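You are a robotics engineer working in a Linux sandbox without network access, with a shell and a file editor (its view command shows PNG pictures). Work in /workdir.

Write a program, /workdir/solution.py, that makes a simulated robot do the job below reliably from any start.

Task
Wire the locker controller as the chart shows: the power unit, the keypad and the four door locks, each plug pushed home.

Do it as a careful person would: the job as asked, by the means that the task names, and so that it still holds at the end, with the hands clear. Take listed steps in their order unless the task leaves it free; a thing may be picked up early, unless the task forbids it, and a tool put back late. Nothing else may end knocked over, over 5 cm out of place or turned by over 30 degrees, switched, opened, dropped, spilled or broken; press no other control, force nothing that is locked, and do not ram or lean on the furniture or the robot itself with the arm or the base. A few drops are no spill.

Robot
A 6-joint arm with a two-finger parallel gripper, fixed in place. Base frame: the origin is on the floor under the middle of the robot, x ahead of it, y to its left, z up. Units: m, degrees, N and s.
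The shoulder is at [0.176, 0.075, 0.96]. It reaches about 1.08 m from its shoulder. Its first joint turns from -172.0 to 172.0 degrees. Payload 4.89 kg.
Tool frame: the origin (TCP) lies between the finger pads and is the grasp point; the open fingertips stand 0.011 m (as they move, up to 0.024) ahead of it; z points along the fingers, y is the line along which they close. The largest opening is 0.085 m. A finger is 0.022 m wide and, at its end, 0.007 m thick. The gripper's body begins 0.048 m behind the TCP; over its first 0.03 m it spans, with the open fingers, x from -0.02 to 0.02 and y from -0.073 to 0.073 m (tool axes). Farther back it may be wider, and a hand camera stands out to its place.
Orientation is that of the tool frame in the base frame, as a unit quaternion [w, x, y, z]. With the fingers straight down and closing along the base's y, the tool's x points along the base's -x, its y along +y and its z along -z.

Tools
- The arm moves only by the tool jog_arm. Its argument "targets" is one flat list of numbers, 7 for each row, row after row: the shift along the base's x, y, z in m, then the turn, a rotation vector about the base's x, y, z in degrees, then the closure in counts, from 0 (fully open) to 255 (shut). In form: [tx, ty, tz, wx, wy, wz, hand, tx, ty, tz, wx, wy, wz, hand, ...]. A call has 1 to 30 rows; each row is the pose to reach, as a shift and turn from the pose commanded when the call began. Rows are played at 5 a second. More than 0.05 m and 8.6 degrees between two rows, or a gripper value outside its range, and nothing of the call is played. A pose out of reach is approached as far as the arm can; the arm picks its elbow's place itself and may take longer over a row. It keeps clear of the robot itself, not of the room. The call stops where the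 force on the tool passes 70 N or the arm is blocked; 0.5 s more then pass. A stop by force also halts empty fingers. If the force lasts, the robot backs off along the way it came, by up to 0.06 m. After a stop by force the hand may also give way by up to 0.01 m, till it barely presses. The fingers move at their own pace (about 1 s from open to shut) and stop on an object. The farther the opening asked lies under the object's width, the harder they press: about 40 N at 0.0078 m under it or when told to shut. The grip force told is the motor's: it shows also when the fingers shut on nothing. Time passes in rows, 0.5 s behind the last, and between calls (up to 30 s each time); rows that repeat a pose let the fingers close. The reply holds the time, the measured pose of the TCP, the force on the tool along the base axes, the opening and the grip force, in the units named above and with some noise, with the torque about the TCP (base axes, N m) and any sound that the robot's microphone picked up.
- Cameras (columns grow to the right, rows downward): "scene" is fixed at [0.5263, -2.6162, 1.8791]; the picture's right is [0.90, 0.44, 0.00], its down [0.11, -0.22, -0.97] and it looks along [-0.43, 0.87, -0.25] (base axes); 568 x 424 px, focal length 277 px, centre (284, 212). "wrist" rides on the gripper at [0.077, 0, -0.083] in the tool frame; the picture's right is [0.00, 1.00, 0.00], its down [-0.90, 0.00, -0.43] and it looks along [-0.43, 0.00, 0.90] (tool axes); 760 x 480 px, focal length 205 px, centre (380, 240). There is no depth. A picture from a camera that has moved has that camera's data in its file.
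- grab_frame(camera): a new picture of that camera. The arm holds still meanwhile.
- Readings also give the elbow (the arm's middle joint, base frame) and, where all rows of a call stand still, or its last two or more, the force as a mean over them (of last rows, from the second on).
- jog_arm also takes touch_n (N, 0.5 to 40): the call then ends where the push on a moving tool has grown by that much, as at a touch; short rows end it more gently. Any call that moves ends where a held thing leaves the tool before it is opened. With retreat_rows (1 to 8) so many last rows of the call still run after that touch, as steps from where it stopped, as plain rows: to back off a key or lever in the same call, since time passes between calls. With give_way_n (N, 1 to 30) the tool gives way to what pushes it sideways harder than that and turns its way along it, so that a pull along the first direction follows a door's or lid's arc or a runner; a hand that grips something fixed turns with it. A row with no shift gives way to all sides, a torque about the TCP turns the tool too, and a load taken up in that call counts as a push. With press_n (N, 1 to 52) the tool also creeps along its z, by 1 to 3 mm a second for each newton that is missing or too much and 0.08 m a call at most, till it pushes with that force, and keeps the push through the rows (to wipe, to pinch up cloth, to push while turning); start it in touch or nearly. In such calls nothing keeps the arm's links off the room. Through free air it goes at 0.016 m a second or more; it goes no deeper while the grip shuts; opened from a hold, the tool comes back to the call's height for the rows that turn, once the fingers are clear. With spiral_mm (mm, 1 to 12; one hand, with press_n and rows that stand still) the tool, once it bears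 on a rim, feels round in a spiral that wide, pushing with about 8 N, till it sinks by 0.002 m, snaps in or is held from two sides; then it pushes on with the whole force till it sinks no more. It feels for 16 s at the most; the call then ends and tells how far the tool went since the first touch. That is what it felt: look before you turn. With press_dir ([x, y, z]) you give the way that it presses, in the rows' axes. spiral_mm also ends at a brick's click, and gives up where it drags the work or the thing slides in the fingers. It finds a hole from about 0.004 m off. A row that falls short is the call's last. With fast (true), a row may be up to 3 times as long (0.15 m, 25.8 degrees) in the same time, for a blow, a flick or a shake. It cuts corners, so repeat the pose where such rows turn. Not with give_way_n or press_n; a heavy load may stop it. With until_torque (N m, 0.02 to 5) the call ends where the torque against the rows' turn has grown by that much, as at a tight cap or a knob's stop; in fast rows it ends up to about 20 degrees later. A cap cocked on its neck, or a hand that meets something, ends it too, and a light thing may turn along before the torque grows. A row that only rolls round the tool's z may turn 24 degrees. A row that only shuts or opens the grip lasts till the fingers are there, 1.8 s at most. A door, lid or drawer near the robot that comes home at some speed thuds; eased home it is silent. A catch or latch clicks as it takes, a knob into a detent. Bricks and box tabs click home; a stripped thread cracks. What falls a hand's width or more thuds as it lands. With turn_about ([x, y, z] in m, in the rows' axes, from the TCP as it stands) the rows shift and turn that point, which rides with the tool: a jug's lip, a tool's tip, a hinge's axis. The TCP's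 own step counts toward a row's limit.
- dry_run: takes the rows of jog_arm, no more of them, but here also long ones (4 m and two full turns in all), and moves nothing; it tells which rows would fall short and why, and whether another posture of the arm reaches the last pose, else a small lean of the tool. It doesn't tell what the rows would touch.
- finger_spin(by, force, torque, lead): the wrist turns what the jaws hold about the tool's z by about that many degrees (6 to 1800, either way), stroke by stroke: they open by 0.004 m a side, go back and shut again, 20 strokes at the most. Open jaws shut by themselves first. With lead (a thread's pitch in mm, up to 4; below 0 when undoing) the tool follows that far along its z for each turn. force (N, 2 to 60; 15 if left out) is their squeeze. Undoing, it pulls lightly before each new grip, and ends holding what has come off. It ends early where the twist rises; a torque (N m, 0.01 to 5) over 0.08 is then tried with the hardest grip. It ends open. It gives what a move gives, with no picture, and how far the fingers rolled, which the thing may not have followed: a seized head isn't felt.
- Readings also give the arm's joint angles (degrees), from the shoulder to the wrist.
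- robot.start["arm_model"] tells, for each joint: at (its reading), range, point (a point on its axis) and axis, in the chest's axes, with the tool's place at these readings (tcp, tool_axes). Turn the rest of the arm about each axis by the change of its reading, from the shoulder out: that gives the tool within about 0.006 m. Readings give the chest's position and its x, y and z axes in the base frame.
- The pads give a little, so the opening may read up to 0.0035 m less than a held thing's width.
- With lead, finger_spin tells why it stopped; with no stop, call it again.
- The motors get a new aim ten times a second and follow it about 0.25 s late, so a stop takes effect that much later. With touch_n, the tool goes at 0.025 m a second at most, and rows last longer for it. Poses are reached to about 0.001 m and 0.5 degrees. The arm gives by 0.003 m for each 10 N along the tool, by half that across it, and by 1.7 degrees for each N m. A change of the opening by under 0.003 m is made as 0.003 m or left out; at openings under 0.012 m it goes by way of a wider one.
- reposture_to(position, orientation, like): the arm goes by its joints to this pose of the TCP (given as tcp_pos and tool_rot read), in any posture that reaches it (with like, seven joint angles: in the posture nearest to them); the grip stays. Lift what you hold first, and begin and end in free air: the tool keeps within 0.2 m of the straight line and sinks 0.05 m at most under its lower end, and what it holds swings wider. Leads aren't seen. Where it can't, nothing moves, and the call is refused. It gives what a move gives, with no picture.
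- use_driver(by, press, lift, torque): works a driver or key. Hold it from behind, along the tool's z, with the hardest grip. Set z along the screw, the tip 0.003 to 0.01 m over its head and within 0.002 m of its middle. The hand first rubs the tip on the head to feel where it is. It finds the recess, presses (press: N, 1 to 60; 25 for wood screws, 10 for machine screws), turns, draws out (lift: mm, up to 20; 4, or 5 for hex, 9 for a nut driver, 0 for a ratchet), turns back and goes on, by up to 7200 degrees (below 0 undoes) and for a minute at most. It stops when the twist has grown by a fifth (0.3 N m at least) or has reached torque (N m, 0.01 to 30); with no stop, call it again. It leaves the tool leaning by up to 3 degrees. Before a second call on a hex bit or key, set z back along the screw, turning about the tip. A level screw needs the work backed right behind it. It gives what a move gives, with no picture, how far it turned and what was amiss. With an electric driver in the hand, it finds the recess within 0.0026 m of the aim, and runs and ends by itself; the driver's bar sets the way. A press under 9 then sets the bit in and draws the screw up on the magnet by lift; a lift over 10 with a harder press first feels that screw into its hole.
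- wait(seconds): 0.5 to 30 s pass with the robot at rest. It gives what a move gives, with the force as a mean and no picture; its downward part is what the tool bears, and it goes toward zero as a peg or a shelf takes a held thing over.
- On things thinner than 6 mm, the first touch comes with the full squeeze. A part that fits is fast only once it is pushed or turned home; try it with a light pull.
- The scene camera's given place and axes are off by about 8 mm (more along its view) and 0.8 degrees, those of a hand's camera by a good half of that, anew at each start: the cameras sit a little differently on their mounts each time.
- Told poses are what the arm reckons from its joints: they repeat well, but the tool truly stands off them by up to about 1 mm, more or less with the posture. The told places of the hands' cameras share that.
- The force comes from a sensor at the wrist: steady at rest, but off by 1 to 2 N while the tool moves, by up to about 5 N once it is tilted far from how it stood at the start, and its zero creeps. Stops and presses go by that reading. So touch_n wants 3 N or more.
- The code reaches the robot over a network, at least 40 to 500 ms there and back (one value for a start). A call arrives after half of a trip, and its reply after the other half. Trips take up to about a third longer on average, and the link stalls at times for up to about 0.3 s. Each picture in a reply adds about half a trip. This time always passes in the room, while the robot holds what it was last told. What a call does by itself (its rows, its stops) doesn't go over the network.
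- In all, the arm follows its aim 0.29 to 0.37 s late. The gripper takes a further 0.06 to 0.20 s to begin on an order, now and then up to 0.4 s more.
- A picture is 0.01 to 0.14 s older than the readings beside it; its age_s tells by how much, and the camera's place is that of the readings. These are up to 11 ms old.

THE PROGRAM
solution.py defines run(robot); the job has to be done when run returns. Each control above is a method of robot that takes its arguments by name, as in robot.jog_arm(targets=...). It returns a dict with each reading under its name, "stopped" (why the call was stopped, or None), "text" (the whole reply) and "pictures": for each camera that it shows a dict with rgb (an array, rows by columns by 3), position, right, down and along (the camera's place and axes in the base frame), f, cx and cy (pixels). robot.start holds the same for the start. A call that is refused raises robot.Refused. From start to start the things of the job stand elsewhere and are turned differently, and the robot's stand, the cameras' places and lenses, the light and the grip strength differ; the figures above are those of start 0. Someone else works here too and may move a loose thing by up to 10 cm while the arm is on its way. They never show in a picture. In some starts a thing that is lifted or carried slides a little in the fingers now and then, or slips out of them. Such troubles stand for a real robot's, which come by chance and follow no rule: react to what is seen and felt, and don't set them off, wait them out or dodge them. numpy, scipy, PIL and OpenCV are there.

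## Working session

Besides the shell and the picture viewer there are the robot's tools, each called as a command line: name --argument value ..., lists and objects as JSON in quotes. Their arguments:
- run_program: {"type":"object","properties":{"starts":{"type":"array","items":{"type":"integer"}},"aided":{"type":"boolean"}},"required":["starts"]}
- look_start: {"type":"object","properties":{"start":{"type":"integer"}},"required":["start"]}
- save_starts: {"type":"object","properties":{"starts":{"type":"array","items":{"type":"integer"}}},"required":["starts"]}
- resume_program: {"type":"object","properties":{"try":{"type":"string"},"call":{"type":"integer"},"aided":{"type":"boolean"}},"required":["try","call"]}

Start 0 reads:
clock: 0.0
tcp_pos: [0.3867, -0.2598, 1.058]
tool_rot: [0.0, 0.0, 1.0, 0.0]
contact_force: [0.0, 0.0, 0.0]
torque: [0.0, 0.0, 0.0]
opening: 0.0851
finger_force: 0.0
joint angles: [-57.2, -12.1, 0.0, 113.2, 101.1, 90.0, -57.2]
elbow: [0.0181, 0.0789, 1.376]
chest position: [0.0002, -0.0, 0.9602]
chest axes: [[1.0, 0.0, 0.0], [0.0, 1.0, 0.0], [0.0, 0.0, 1.0]]
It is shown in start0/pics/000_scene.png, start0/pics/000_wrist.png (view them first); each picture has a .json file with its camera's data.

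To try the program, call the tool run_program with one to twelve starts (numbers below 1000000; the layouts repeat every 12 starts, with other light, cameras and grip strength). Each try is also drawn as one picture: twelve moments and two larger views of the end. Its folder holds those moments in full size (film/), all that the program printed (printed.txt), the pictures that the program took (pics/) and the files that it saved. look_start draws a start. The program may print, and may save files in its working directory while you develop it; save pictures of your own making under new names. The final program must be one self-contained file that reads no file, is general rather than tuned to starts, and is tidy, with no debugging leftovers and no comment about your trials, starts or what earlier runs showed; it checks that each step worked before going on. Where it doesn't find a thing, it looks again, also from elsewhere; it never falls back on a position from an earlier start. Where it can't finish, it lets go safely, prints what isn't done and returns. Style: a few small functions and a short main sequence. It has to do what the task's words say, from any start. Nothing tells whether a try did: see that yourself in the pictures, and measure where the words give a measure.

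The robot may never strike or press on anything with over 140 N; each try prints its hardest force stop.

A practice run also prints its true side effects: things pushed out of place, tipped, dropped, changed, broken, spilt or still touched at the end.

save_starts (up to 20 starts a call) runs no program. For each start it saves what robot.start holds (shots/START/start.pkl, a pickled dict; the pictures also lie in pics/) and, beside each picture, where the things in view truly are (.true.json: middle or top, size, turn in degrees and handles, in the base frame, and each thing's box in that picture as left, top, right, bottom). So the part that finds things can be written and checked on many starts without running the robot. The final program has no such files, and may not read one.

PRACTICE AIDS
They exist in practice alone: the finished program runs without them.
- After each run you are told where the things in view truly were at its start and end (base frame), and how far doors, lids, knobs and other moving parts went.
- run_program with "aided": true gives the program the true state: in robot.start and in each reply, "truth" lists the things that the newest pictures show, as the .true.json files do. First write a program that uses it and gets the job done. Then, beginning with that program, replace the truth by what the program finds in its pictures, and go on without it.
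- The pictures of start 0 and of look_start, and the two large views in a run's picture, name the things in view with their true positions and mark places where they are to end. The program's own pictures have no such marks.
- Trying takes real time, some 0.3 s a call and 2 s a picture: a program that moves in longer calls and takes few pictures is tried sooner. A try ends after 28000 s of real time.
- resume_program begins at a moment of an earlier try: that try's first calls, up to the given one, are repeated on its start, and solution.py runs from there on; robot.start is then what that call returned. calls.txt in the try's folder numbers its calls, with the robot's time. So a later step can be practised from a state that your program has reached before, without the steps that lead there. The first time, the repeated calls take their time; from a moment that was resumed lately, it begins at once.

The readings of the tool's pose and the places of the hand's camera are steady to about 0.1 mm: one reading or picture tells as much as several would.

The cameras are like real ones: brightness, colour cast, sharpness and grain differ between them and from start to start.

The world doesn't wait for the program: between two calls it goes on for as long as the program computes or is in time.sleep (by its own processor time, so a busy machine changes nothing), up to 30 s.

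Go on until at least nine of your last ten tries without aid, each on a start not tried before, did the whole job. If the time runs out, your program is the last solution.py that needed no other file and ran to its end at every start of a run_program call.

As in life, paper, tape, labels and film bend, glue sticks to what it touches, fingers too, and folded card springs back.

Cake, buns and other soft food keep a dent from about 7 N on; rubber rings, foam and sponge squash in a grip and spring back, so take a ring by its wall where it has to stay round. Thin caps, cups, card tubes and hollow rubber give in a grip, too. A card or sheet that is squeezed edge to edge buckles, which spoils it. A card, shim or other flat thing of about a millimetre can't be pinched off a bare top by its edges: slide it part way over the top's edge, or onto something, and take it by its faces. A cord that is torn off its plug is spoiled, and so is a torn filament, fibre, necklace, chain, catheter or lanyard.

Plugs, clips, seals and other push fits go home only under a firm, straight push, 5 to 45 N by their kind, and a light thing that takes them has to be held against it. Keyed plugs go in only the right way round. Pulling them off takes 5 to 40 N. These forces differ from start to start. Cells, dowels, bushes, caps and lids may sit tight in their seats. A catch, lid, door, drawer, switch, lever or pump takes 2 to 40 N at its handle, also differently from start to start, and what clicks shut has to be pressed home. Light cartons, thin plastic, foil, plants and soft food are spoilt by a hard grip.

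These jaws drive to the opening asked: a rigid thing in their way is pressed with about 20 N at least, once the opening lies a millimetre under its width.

```bash
cd /workdir; ls -laR . | head -50; cat start0/pics/*.json; nproc; free -g; python3 -c "import cv2, scipy, numpy; print(cv2.__version__, scipy.__version__, numpy.__version__)"
```

```text
.:
total 16
drwxr-xr-x  4 agent agent 4096 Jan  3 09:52 .
drwxr-xr-x 22 root  root  4096 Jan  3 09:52 ..
drwxr-xr-x  2 agent agent 4096 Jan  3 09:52 pics
drwxr-xr-x  3 agent agent 4096 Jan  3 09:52 start0

./pics:
total 8
drwxr-xr-x 2 agent agent 4096 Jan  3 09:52 .
drwxr-xr-x 4 agent agent 4096 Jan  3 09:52 ..

./start0:
total 12
drwxr-xr-x 3 agent agent 4096 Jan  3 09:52 .
drwxr-xr-x 4 agent agent 4096 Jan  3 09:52 ..
drwxr-xr-x 2 agent agent 4096 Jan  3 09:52 pics

./start0/pics:
total 820
drwxr-xr-x 2 agent agent   4096 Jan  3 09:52 .
drwxr-xr-x 3 agent agent   4096 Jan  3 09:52 ..
-rw-r--r-- 1 agent agent    198 Jan  1  1970 000_scene.json
-rw-r--r-- 1 agent agent 296965 Jan  1  1970 000_scene.png
-rw-r--r-- 1 agent agent    194 Jan  1  1970 000_wrist.json
-rw-r--r-- 1 agent agent 520380 Jan  1  1970 000_wrist.png
{"position": [0.5263, -2.6162, 1.8791], "right": [0.8975, 0.4411, 0.0], "down": [0.1095, -0.2227, -0.9687], "along": [-0.4273, 0.8694, -0.2482], "f": 277.2, "cx": 284.0, "cy": 212.0, "age_s": 0.052}{"position": [0.311, -0.2593, 1.1412], "right": [-0.002, 1.0, -0.0002], "down": [0.9026, 0.002, 0.4305], "along": [0.4305, 0.0007, -0.9026], "f": 205.3, "cx": 380.0, "cy": 240.0, "age_s": 0.046}2
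               total        used        free      shared  buff/cache   available
Mem:               3           0           3           0           0           3
Swap:              0           0           0
4.12.0 1.16.1 2.3.5
```

View /workdir/start0/pics/000_scene.png

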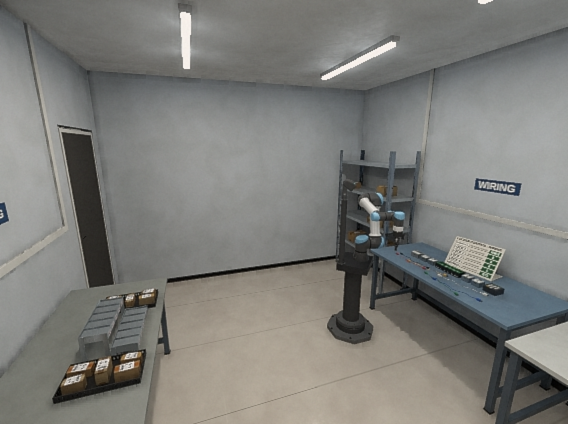

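View /workdir/start0/pics/000_wrist.png

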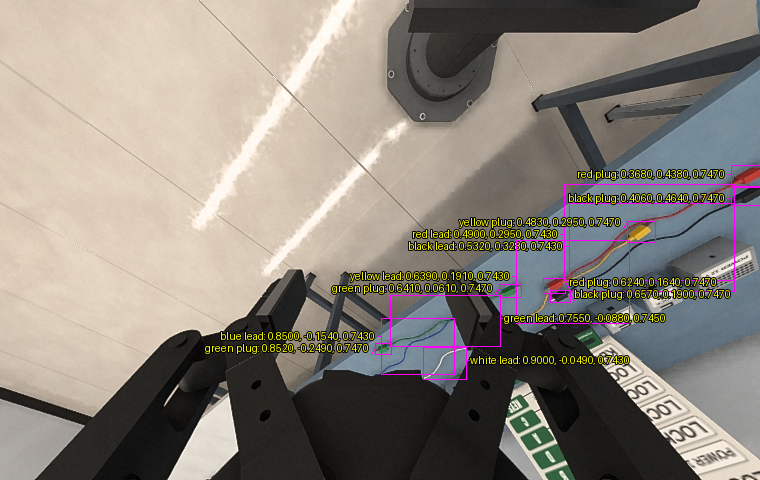

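save_starts --starts '[0,1,2,3,4,5,6,7,8,9,10,11]'

```text
shots/0: start.pkl, pics/000_scene.true.json, pics/000_wrist.true.json
shots/1: start.pkl, pics/000_scene.true.json, pics/000_wrist.true.json
shots/2: start.pkl, pics/000_scene.true.json, pics/000_wrist.true.json
shots/3: start.pkl, pics/000_scene.true.json, pics/000_wrist.true.json
shots/4: start.pkl, pics/000_scene.true.json, pics/000_wrist.true.json
shots/5: start.pkl, pics/000_scene.true.json, pics/000_wrist.true.json
shots/6: start.pkl, pics/000_scene.true.json, pics/000_wrist.true.json
shots/7: start.pkl, pics/000_scene.true.json, pics/000_wrist.true.json
shots/8: start.pkl, pics/000_scene.true.json, pics/000_wrist.true.json
shots/9: start.pkl, pics/000_scene.true.json, pics/000_wrist.true.json
shots/10: start.pkl, pics/000_scene.true.json, pics/000_wrist.true.json
shots/11: start.pkl, pics/000_scene.true.json, pics/000_wrist.true.json
```

look_start --start 1

```text
clock: 0.0
tcp_pos: [0.4647, -0.1881, 1.0561]
tool_rot: [0.001, 0.0, 1.0, -0.001]
contact_force: [0.0, 0.0, 0.0]
torque: [0.0, 0.0, 0.0]
opening: 0.0851
finger_force: 0.1
joint angles: [-42.4, -7.8, 0.0, 110.1, 102.4, 90.0, -42.4]
elbow: [0.022, 0.0439, 1.3811]
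chest position: [0.0, -0.0, 0.96]
chest axes: [[1.0, 0.0, 0.0], [0.0, 1.0, 0.0], [0.0, 0.0, 1.0]]
pictures: runs/002_start1/pics/000_scene.png, runs/002_start1/pics/000_wrist.png
```

```bash
cd /workdir; ls -R shots/0 runs; python3 -c "
import json,pickle
for n in ['scene','wrist']:
    d=json.load(open(f'shots/0/pics/000_{n}.true.json'))
    print(n, type(d))
    for t in (d if isinstance(d,list) else d.items()): print(t)
s=pickle.load(open('shots/0/start.pkl','rb'))
for k,v in s.items():
    if k!='pictures': print(k,v)
"
```

```text
runs:
002_start1

runs/002_start1:
pics

runs/002_start1/pics:
000_scene.json
000_scene.png
000_wrist.json
000_wrist.png

shots/0:
pics
start.pkl

shots/0/pics:
000_scene.json
000_scene.png
000_scene.true.json
000_wrist.json
000_wrist.png
000_wrist.true.json
scene <class 'dict'>
('time_s', 0.0)
('things', [{'name': 'black lead', 'centre': [0.532, 0.328, 0.743], 'corners': [[0.642, 0.206, 0.747], [0.642, 0.206, 0.747], [0.42, 0.448, 0.747], [0.42, 0.448, 0.747]], 'top_z': 0.747}, {'name': 'black plug', 'centre': [0.406, 0.464, 0.747], 'size': [0.016, 0.015, 0.048], 'yaw': 43.0, 'tilt': 90, 'foot_top_z': [0.74, 0.755]}, {'name': 'black plug', 'centre': [0.657, 0.19, 0.747], 'size': [0.016, 0.015, 0.048], 'yaw': -137.0, 'tilt': 90, 'foot_top_z': [0.74, 0.755]}, {'name': 'white lead', 'centre': [0.9, -0.049, 0.743], 'corners': [[0.765, 0.043, 0.747], [1.034, -0.144, 0.747], [1.034, -0.144, 0.747], [0.765, 0.043, 0.747]], 'top_z': 0.747}, {'name': 'red lead', 'centre': [0.49, 0.295, 0.743], 'corners': [[0.607, 0.181, 0.747], [0.607, 0.181, 0.747], [0.384, 0.421, 0.747], [0.384, 0.421, 0.747]], 'top_z': 0.747}, {'name': 'red plug', 'centre': [0.368, 0.438, 0.747], 'size': [0.016, 0.015, 0.051], 'yaw': 43.0, 'tilt': 90, 'foot_top_z': [0.74, 0.755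]}, {'name': 'red plug', 'centre': [0.624, 0.164, 0.747], 'size': [0.016, 0.015, 0.051], 'yaw': -137.0, 'tilt': 90, 'foot_top_z': [0.74, 0.755]}, {'name': 'yellow lead', 'centre': [0.639, 0.191, 0.743], 'corners': [[0.503, 0.282, 0.747], [0.774, 0.098, 0.747], [0.774, 0.098, 0.747], [0.503, 0.282, 0.747]], 'top_z': 0.747}, {'name': 'yellow plug', 'centre': [0.483, 0.295, 0.747], 'size': [0.016, 0.015, 0.051], 'yaw': 56.0, 'tilt': 90, 'foot_top_z': [0.74, 0.755]}, {'name': 'green lead', 'centre': [0.755, -0.088, 0.745], 'corners': [[0.839, -0.23, 0.747], [0.839, -0.23, 0.747], [0.654, 0.041, 0.747], [0.654, 0.041, 0.747]], 'top_z': 0.749}, {'name': 'green plug', 'centre': [0.641, 0.061, 0.747], 'size': [0.016, 0.015, 0.051], 'yaw': 34.0, 'tilt': 90, 'foot_top_z': [0.74, 0.755]}, {'name': 'green plug', 'centre': [0.852, -0.249, 0.747], 'size': [0.016, 0.015, 0.051], 'yaw': -146.0, 'tilt': 90, 'foot_top_z': [0.74, 0.755]}, {'name': 'blue lead', 'centre': [0.85, -0.154, 0.743], 'corners': [[0.722, -0.051, 0.747], [0.976, -0.258, 0.747], [0.976, -0.258, 0.747], [0.722, -0.051, 0.747]], 'top_z': 0.747}])
wrist <class 'dict'>
('time_s', 0.0)
('things', [{'name': 'black lead', 'centre': [0.532, 0.328, 0.743], 'corners': [[0.642, 0.206, 0.747], [0.642, 0.206, 0.747], [0.42, 0.448, 0.747], [0.42, 0.448, 0.747]], 'top_z': 0.747, 'box': [569, 203, 734, 291]}, {'name': 'black plug', 'centre': [0.406, 0.464, 0.747], 'size': [0.016, 0.015, 0.048], 'yaw': 43.0, 'tilt': 90, 'foot_top_z': [0.74, 0.755], 'box': [731, 187, 760, 205]}, {'name': 'black plug', 'centre': [0.657, 0.19, 0.747], 'size': [0.016, 0.015, 0.048], 'yaw': -137.0, 'tilt': 90, 'foot_top_z': [0.74, 0.755], 'box': [550, 290, 570, 302]}, {'name': 'white lead', 'centre': [0.9, -0.049, 0.743], 'corners': [[0.765, 0.043, 0.747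], [1.034, -0.144, 0.747], [1.034, -0.144, 0.747], [0.765, 0.043, 0.747]], 'top_z': 0.747, 'box': [423, 347, 466, 379]}, {'name': 'red lead', 'centre': [0.49, 0.295, 0.743], 'corners': [[0.607, 0.181, 0.747], [0.607, 0.181, 0.747], [0.384, 0.421, 0.747], [0.384, 0.421, 0.747]], 'top_z': 0.747, 'box': [564, 184, 734, 280]}, {'name': 'red plug', 'centre': [0.368, 0.438, 0.747], 'size': [0.016, 0.015, 0.051], 'yaw': 43.0, 'tilt': 90, 'foot_top_z': [0.74, 0.755], 'box': [731, 165, 760, 186]}, {'name': 'red plug', 'centre': [0.624, 0.164, 0.747], 'size': [0.016, 0.015, 0.051], 'yaw': -137.0, 'tilt': 90, 'foot_top_z': [0.74, 0.755], 'box': [543, 278, 565, 293]}, {'name': 'yellow lead', 'centre': [0.639, 0.191, 0.743], 'corners': [[0.503, 0.282, 0.747], [0.774, 0.098, 0.747], [0.774, 0.098, 0.747], [0.503, 0.282, 0.747]], 'top_z': 0.747, 'box': [516, 240, 629, 323]}, {'name': 'yellow plug', 'centre': [0.483, 0.295, 0.747], 'size': [0.016, 0.015, 0.051], 'yaw': 56.0, 'tilt': 90, 'foot_top_z': [0.74, 0.755], 'box': [627, 221, 655, 242]}, {'name': 'green lead', 'centre': [0.755, -0.088, 0.745], 'corners': [[0.839, -0.23, 0.747], [0.839, -0.23, 0.747], [0.654, 0.041, 0.747], [0.654, 0.041, 0.747]], 'top_z': 0.749, 'box': [390, 295, 500, 346]}, {'name': 'green plug', 'centre': [0.641, 0.061, 0.747], 'size': [0.016, 0.015, 0.051], 'yaw': 34.0, 'tilt': 90, 'foot_top_z': [0.74, 0.755], 'box': [499, 284, 521, 297]}, {'name': 'green plug', 'centre': [0.852, -0.249, 0.747], 'size': [0.016, 0.015, 0.051], 'yaw': -146.0, 'tilt': 90, 'foot_top_z': [0.74, 0.755], 'box': [375, 343, 391, 354]}, {'name': 'blue lead', 'centre': [0.85, -0.154, 0.743], 'corners': [[0.722, -0.051, 0.747], [0.976, -0.258, 0.747], [0.976, -0.258, 0.747], [0.722, -0.051, 0.747]], 'top_z': 0.747, 'box': [381, 318, 454,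 374]}])
stopped None
text clock: 0.0
tcp_pos: [0.3867, -0.2598, 1.058]
tool_rot: [0.0, 0.0, 1.0, 0.0]
contact_force: [0.0, 0.0, 0.0]
torque: [0.0, 0.0, 0.0]
opening: 0.0851
finger_force: 0.0
joint angles: [-57.2, -12.1, 0.0, 113.2, 101.1, 90.0, -57.2]
elbow: [0.0181, 0.0789, 1.376]
chest position: [0.0002, -0.0, 0.9602]
chest axes: [[1.0, 0.0, 0.0], [0.0, 1.0, 0.0], [0.0, 0.0, 1.0]]
clock 0.0
tcp_pos [0.3867, -0.2598, 1.058]
tool_rot [0.0, 0.0, 1.0, 0.0]
contact_force [0.0, 0.0, 0.0]
torque [0.0, 0.0, 0.0]
opening 0.0851
finger_force 0.0
joint angles [-57.2, -12.1, 0.0, 113.2, 101.1, 90.0, -57.2]
elbow [0.0181, 0.0789, 1.376]
chest position [0.0002, -0.0, 0.9602]
chest axes [[1.0, 0.0, 0.0], [0.0, 1.0, 0.0], [0.0, 0.0, 1.0]]
arm_model {'at': [-57.23, -12.11, 0.0, 113.21, 101.09, 89.98, -57.24], 'range': [[-170.0, 170.0], [-95.0, 112.0], [0.0, 0.0], [2.0, 164.0], [-66.0, 273.0], [-170.0, 170.0], [-175.0, 175.0]], 'point': [[0.06, 0.0, 0.0], [0.176, 0.0747, 0.0], [0.176, 0.0747, 0.0], [0.0176, 0.0788, 0.4155], [0.2258, -0.2447, 0.3401], [0.3326, -0.176, 0.3401], [0.3868, -0.26, 0.2401]], 'axis': [[0.0, 0.0, 1.0], [0.8409, 0.5413, 0.0], [0.0, 0.0, 0.0], [0.8409, 0.5413, 0.0], [-0.8409, -0.5413, 0.0], [-0.5413, 0.8409, 0.0001], [0.0002, 0.0003, -1.0]], 'slides': [False, False, False, False, False, False, False], 'tcp': [0.3868, -0.26, 0.098], 'tool_axes': [[-1.0, -0.0001, -0.0002], [-0.0001, 1.0, 0.0003], [0.0002, 0.0003, -1.0]]}
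```

View /workdir/runs/002_start1/pics/000_scene.png

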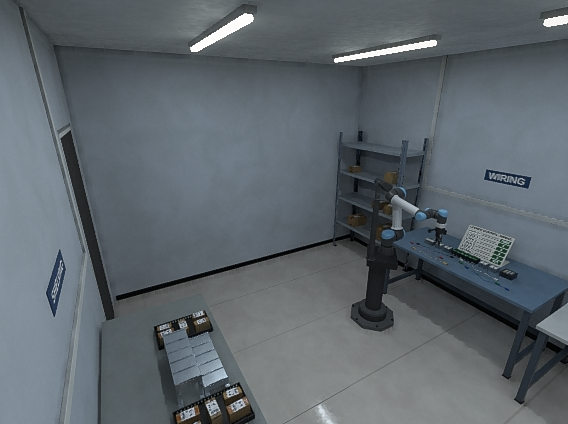

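View /workdir/runs/002_start1/pics/000_wrist.png

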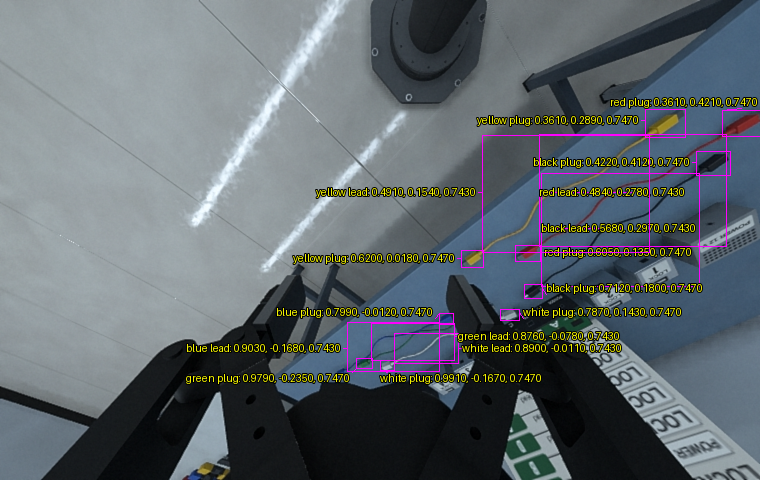

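```bash
cd /workdir; python3 -c "
import json,pickle,numpy as np
from PIL import Image
ims=[];ims2=[]
for i in range(12):
    s=pickle.load(open(f'shots/{i}/start.pkl','rb'))
    print(i,s['tcp_pos'],s['tool_rot'],s['joint angles'],s['chest position'], s['arm_model']['point'][0], {k:(np.round(v['position'],2).tolist(),v['f'],v['rgb'].shape) for k,v in s['pictures'].items()})
    d=json.load(open(f'shots/{i}/pics/000_scene.true.json'))
    for t in d['things']:
        if 'lead' not in t['name']: print('    ',t['name'],t['centre'],t.get('size'),t.get('yaw'))
    ims.append(Image.fromarray(s['pictures']['wrist']['rgb']));ims2.append(Image.fromarray(s['pictures']['scene']['rgb']))
W=Image.new('RGB',(760*3,480*4))
for i,m in enumerate(ims): W.paste(m,(760*(i%3),480*(i//3)))
W.save('pics/wall.png')
W=Image.new('RGB',(568*3,424*4))
for i,m in enumerate(ims2): W.paste(m,(568*(i%3),424*(i//3)))
W.save('pics/sall.png')
"
```

```text
0 [0.3867, -0.2598, 1.058] [0.0, 0.0, 1.0, 0.0] [-57.2, -12.1, 0.0, 113.2, 101.1, 90.0, -57.2] [0.0002, -0.0, 0.9602] [0.06, 0.0, 0.0] {'scene': ([0.53, -2.62, 1.88], 277.2, (424, 568, 3)), 'wrist': ([0.31, -0.26, 1.14], 205.3, (480, 760, 3))}
     black plug [0.406, 0.464, 0.747] [0.016, 0.015, 0.048] 43.0
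     black plug [0.657, 0.19, 0.747] [0.016, 0.015, 0.048] -137.0
     red plug [0.368, 0.438, 0.747] [0.016, 0.015, 0.051] 43.0
     red plug [0.624, 0.164, 0.747] [0.016, 0.015, 0.051] -137.0
     yellow plug [0.483, 0.295, 0.747] [0.016, 0.015, 0.051] 56.0
     green plug [0.641, 0.061, 0.747] [0.016, 0.015, 0.051] 34.0
     green plug [0.852, -0.249, 0.747] [0.016, 0.015, 0.051] -146.0
1 [0.4647, -0.1881, 1.0561] [0.001, 0.0, 1.0, -0.001] [-42.4, -7.8, 0.0, 110.1, 102.4, 90.0, -42.4] [0.0, -0.0, 0.96] [0.06, 0.0, 0.0] {'scene': ([-0.2, -2.88, 2.22], 300.1, (424, 568, 3)), 'wrist': ([0.39, -0.19, 1.14], 205.3, (480, 760, 3))}
     black plug [0.422, 0.412, 0.747] [0.016, 0.015, 0.048] 51.0
     black plug [0.712, 0.18, 0.747] [0.016, 0.015, 0.048] -129.0
     white plug [0.787, 0.143, 0.747] [0.016, 0.015, 0.047] 33.0
     white plug [0.991, -0.167, 0.747] [0.016, 0.015, 0.047] -147.0
     red plug [0.361, 0.421, 0.747] [0.016, 0.015, 0.051] 41.0
     red plug [0.605, 0.135, 0.747] [0.016, 0.015, 0.051] -139.0
     yellow plug [0.361, 0.289, 0.747] [0.016, 0.015, 0.051] 44.0
     yellow plug [0.62, 0.018, 0.747] [0.016, 0.015, 0.051] -136.0
     green plug [0.979, -0.235, 0.747] [0.016, 0.015, 0.051] -146.0
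     blue plug [0.799, -0.012, 0.747] [0.016, 0.015, 0.051] 38.0
2 [0.4608, 0.2121, 1.093] [0.001, 0.0, 1.0, 0.0] [10.7, -7.6, 0.0, 104.4, 96.8, 90.0, 10.7] [0.0001, -0.0001, 0.9599] [0.06, 0.0, 0.0] {'scene': ([1.58, -1.39, 1.86], 287.3, (424, 568, 3)), 'wrist': ([0.38, 0.21, 1.18], 205.3, (480, 760, 3))}
     black plug [0.52, 0.477, 0.747] [0.016, 0.015, 0.048] 42.0
     black plug [0.768, 0.201, 0.747] [0.016, 0.015, 0.048] -138.0
     white plug [0.783, 0.098, 0.747] [0.016, 0.015, 0.047] 50.0
     white plug [1.066, -0.141, 0.747] [0.016, 0.015, 0.047] -130.0
     red plug [0.377, 0.407, 0.747] [0.016, 0.015, 0.051] 46.0
     red plug [0.647, 0.147, 0.747] [0.016, 0.015, 0.051] -134.0
     yellow plug [0.301, 0.474, 0.747] [0.016, 0.015, 0.051] 43.0
     yellow plug [0.558, 0.2, 0.747] [0.016, 0.015, 0.051] -137.0
     green plug [0.704, 0.166, 0.747] [0.016, 0.015, 0.051] 40.0
     blue plug [0.746, 0.021, 0.747] [0.016, 0.015, 0.051] 46.0
3 [0.4518, -0.0616, 1.047] [0.001, -0.003, 1.0, 0.0] [-28.7, -15.1, 0.0, 117.0, 102.0, 89.9, -29.0] [0.0001, 0.0, 0.96] [0.06, 0.0, 0.0] {'scene': ([0.22, -0.49, 1.3], 249.6, (424, 568, 3)), 'wrist': ([0.38, -0.06, 1.13], 205.3, (480, 760, 3))}
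     black plug [0.498, 0.497, 0.747] [0.016, 0.015, 0.048] 36.0
     black plug [0.715, 0.196, 0.747] [0.016, 0.015, 0.048] -144.0
     white plug [0.728, 0.248, 0.747] [0.016, 0.015, 0.047] 44.0
     white plug [0.986, -0.018, 0.747] [0.016, 0.015, 0.047] -136.0
     red plug [0.426, 0.425, 0.747] [0.016, 0.015, 0.051] 35.0
     red plug [0.643, 0.119, 0.747] [0.016, 0.015, 0.051] -145.0
     yellow plug [0.373, 0.488, 0.747] [0.016, 0.015, 0.051] 31.0
     yellow plug [0.566, 0.167, 0.747] [0.016, 0.015, 0.051] -149.0
     green plug [0.799, 0.12, 0.747] [0.016, 0.015, 0.051] 35.0
     green plug [1.016, -0.186, 0.747] [0.016, 0.015, 0.051] -145.0
4 [0.5591, 0.0446, 1.0401] [0.0, 0.001, 1.0, 0.002] [-10.5, 0.6, 0.0, 104.6, 105.2, 89.8, -10.3] [0.0001, 0.0, 0.9599] [0.06, 0.0, 0.0] {'scene': ([0.35, -3.02, 2.27], 340.6, (424, 568, 3)), 'wrist': ([0.48, 0.05, 1.12], 205.3, (480, 760, 3))}
     black plug [0.467, 0.452, 0.747] [0.016, 0.015, 0.048] 47.0
     black plug [0.737, 0.197, 0.747] [0.016, 0.015, 0.048] -133.0
     white plug [0.781, 0.126, 0.747] [0.016, 0.015, 0.047] 46.0
     white plug [1.051, -0.13, 0.747] [0.016, 0.015, 0.047] -134.0
     red plug [0.399, 0.317, 0.747] [0.016, 0.015, 0.051] 59.0
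     red plug [0.72, 0.123, 0.747] [0.016, 0.015, 0.051] -121.0
     yellow plug [0.302, 0.448, 0.747] [0.016, 0.015, 0.051] 35.0
     yellow plug [0.519, 0.142, 0.747] [0.016, 0.015, 0.051] -145.0
     green plug [0.663, 0.18, 0.747] [0.016, 0.015, 0.051] 50.0
     green plug [0.949, -0.062, 0.747] [0.016, 0.015, 0.051] -128.0
5 [0.5587, 0.05, 1.0495] [0.0, -0.001, 1.0, 0.0] [-9.8, 0.3, 0.0, 103.5, 103.7, 90.0, -9.9] [-0.0, -0.0, 0.96] [0.06, 0.0, 0.0] {'scene': ([1.0, -2.05, 2.02], 276.7, (424, 568, 3)), 'wrist': ([0.48, 0.05, 1.13], 205.3, (480, 760, 3))}
     black plug [0.434, 0.392, 0.747] [0.016, 0.015, 0.048] 50.0
     black plug [0.72, 0.155, 0.747] [0.016, 0.015, 0.048] -130.0
     white plug [0.63, 0.16, 0.747] [0.016, 0.015, 0.047] 62.0
     white plug [0.934, -0.045, 0.747] [0.016, 0.015, 0.047] -125.0
     red plug [0.555, 0.156, 0.747] [0.016, 0.015, 0.051] -133.0
     yellow plug [0.517, 0.077, 0.747] [0.016, 0.015, 0.051] -138.0
     green plug [0.7, 0.067, 0.747] [0.016, 0.015, 0.051] 65.0
     green plug [1.012, -0.128, 0.747] [0.016, 0.015, 0.051] -122.0
     blue plug [0.539, 0.123, 0.747] [0.016, 0.015, 0.051] 41.0
     blue plug [0.786, -0.159, 0.747] [0.016, 0.015, 0.051] -139.0
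6 [0.5382, 0.3333, 1.0974] [0.001, 0.001, 1.0, 0.001] [21.6, 10.4, 0.0, 85.3, 95.7, 90.0, 21.6] [0.0001, -0.0, 0.96] [0.06, 0.0, 0.0] {'scene': ([0.61, -2.38, 2.16], 281.6, (424, 568, 3)), 'wrist': ([0.46, 0.33, 1.18], 205.3, (480, 760, 3))}
     black plug [0.402, 0.488, 0.747] [0.016, 0.015, 0.048] 55.0
     black plug [0.705, 0.274, 0.747] [0.016, 0.015, 0.048] -125.0
     white plug [0.669, 0.233, 0.747] [0.016, 0.015, 0.047] 38.0
     white plug [0.899, -0.057, 0.747] [0.016, 0.015, 0.047] -142.0
     red plug [0.337, 0.416, 0.747] [0.016, 0.015, 0.051] 47.0
     red plug [0.609, 0.158, 0.747] [0.016, 0.015, 0.051] -133.0
     yellow plug [0.262, 0.427, 0.747] [0.016, 0.015, 0.051] 44.0
     yellow plug [0.524, 0.158, 0.747] [0.016, 0.015, 0.051] -136.0
     green plug [0.651, 0.188, 0.747] [0.016, 0.015, 0.051] 39.0
     green plug [0.886, -0.104, 0.747] [0.016, 0.015, 0.051] -141.0
7 [0.5473, -0.2792, 1.0824] [0.001, 0.0, 1.0, 0.0] [-43.7, 7.7, 0.0, 90.6, 98.4, 89.9, -43.7] [-0.0001, 0.0001, 0.96] [0.06, 0.0, 0.0] {'scene': ([1.36, -1.65, 2.04], 283.4, (424, 568, 3)), 'wrist': ([0.47, -0.28, 1.17], 205.3, (480, 760, 3))}
     black plug [0.66, 0.242, 0.747] [0.016, 0.015, 0.048] -143.0
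     white plug [0.764, 0.237, 0.747] [0.016, 0.015, 0.047] 39.0
     white plug [0.999, -0.049, 0.747] [0.016, 0.015, 0.047] -141.0
     red plug [0.68, 0.156, 0.747] [0.016, 0.015, 0.051] -127.0
     yellow plug [0.638, 0.317, 0.748] [0.016, 0.015, 0.051] -109.0
     green plug [0.74, 0.121, 0.747] [0.016, 0.015, 0.051] 43.0
     green plug [0.999, -0.143, 0.747] [0.016, 0.015, 0.051] -136.0
     blue plug [0.819, 0.121, 0.747] [0.016, 0.015, 0.051] 29.0
     blue plug [0.995, -0.207, 0.747] [0.016, 0.015, 0.051] -152.0
8 [0.2207, -0.4277, 0.9963] [0.0, 0.0, 1.0, 0.0] [-86.5, -3.7, 0.0, 115.4, 111.8, 90.0, -86.5] [0.0, 0.0001, 0.9601] [0.06, 0.0, 0.0] {'scene': ([-2.13, -0.15, 2.01], 274.5, (424, 568, 3)), 'wrist': ([0.14, -0.43, 1.08], 205.3, (480, 760, 3))}
     black plug [0.695, -0.366, 0.747] [0.016, 0.015, 0.048] 138.0
     white plug [0.568, -0.507, 0.747] [0.016, 0.015, 0.047] -58.0
     white plug [0.253, -0.702, 0.747] [0.016, 0.015, 0.047] 122.0
     red plug [0.846, -0.158, 0.747] [0.016, 0.015, 0.051] -42.0
     red plug [0.592, -0.435, 0.747] [0.016, 0.015, 0.051] 138.0
     yellow plug [0.596, -0.24, 0.747] [0.016, 0.015, 0.051] 133.0
     green plug [0.477, -0.307, 0.747] [0.016, 0.015, 0.051] -25.0
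     green plug [0.272, -0.617, 0.747] [0.016, 0.015, 0.051] 133.0
     blue plug [0.538, -0.347, 0.747] [0.016, 0.015, 0.051] -60.0
     blue plug [0.211, -0.531, 0.747] [0.016, 0.015, 0.051] 120.0
9 [0.5339, 0.1712, 1.0419] [-0.001, 0.002, 1.0, 0.001] [4.4, 1.0, 0.0, 104.0, 104.9, 89.9, 4.6] [0.0001, 0.0, 0.9599] [0.06, 0.0, 0.0] {'scene': ([0.25, -2.71, 2.19], 289.5, (424, 568, 3)), 'wrist': ([0.46, 0.17, 1.13], 205.3, (480, 760, 3))}
     black plug [0.398, 0.375, 0.747] [0.016, 0.015, 0.048] 51.0
     black plug [0.684, 0.139, 0.747] [0.016, 0.015, 0.048] -129.0
     white plug [0.726, 0.072, 0.747] [0.016, 0.015, 0.047] 49.0
     red plug [0.487, 0.368, 0.747] [0.016, 0.015, 0.051] 30.0
     red plug [0.674, 0.044, 0.747] [0.016, 0.015, 0.051] -150.0
     yellow plug [0.295, 0.353, 0.747] [0.016, 0.015, 0.051] 52.0
     yellow plug [0.592, 0.124, 0.747] [0.016, 0.015, 0.051] -128.0
     green plug [0.802, 0.035, 0.747] [0.016, 0.015, 0.051] 26.0
     green plug [0.968, -0.301, 0.747] [0.016, 0.015, 0.051] -154.0
     blue plug [0.622, 0.015, 0.747] [0.016, 0.015, 0.051] 53.0
10 [0.3409, 0.3559, 1.0185] [0.0, 0.001, 1.0, 0.0] [34.5, -5.3, 0.0, 113.5, 108.2, 90.0, 34.6] [-0.0001, -0.0, 0.96] [0.06, 0.0, 0.0] {'scene': ([1.21, -2.39, 2.21], 349.3, (424, 568, 3)), 'wrist': ([0.27, 0.36, 1.1], 205.3, (480, 760, 3))}
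     black plug [0.42, 0.503, 0.747] [0.016, 0.015, 0.048] 44.0
     black plug [0.677, 0.235, 0.747] [0.016, 0.015, 0.048] -136.0
     red plug [0.359, 0.438, 0.747] [0.016, 0.015, 0.051] 45.0
     yellow plug [0.271, 0.35, 0.747] [0.016, 0.015, 0.051] 43.0
     yellow plug [0.528, 0.077, 0.747] [0.016, 0.015, 0.051] -137.0
     green plug [0.736, -0.008, 0.747] [0.016, 0.015, 0.051] 57.0
11 [0.5481, 0.0863, 1.0349] [-0.001, 0.0, 1.0, 0.0] [-5.6, 0.1, 0.0, 105.8, 105.9, 90.0, -5.6] [0.0001, -0.0001, 0.9599] [0.06, 0.0, 0.0] {'scene': ([-0.05, -3.2, 1.98], 334.3, (424, 568, 3)), 'wrist': ([0.47, 0.09, 1.12], 205.3, (480, 760, 3))}
     black plug [0.466, 0.419, 0.747] [0.016, 0.015, 0.048] 47.0
     black plug [0.737, 0.165, 0.747] [0.016, 0.015, 0.048] -133.0
     white plug [0.651, 0.165, 0.747] [0.016, 0.015, 0.047] 48.0
     white plug [0.928, -0.081, 0.747] [0.016, 0.015, 0.047] -132.0
     red plug [0.326, 0.503, 0.747] [0.016, 0.015, 0.051] 32.0
     red plug [0.526, 0.186, 0.747] [0.016, 0.015, 0.051] -148.0
     yellow plug [0.316, 0.283, 0.747] [0.016, 0.015, 0.051] 44.0
     yellow plug [0.574, 0.011, 0.747] [0.016, 0.015, 0.051] -136.0
     green plug [0.754, 0.032, 0.747] [0.016, 0.015, 0.051] 57.0
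     green plug [1.069, -0.171, 0.747] [0.016, 0.015, 0.051] -123.0
```

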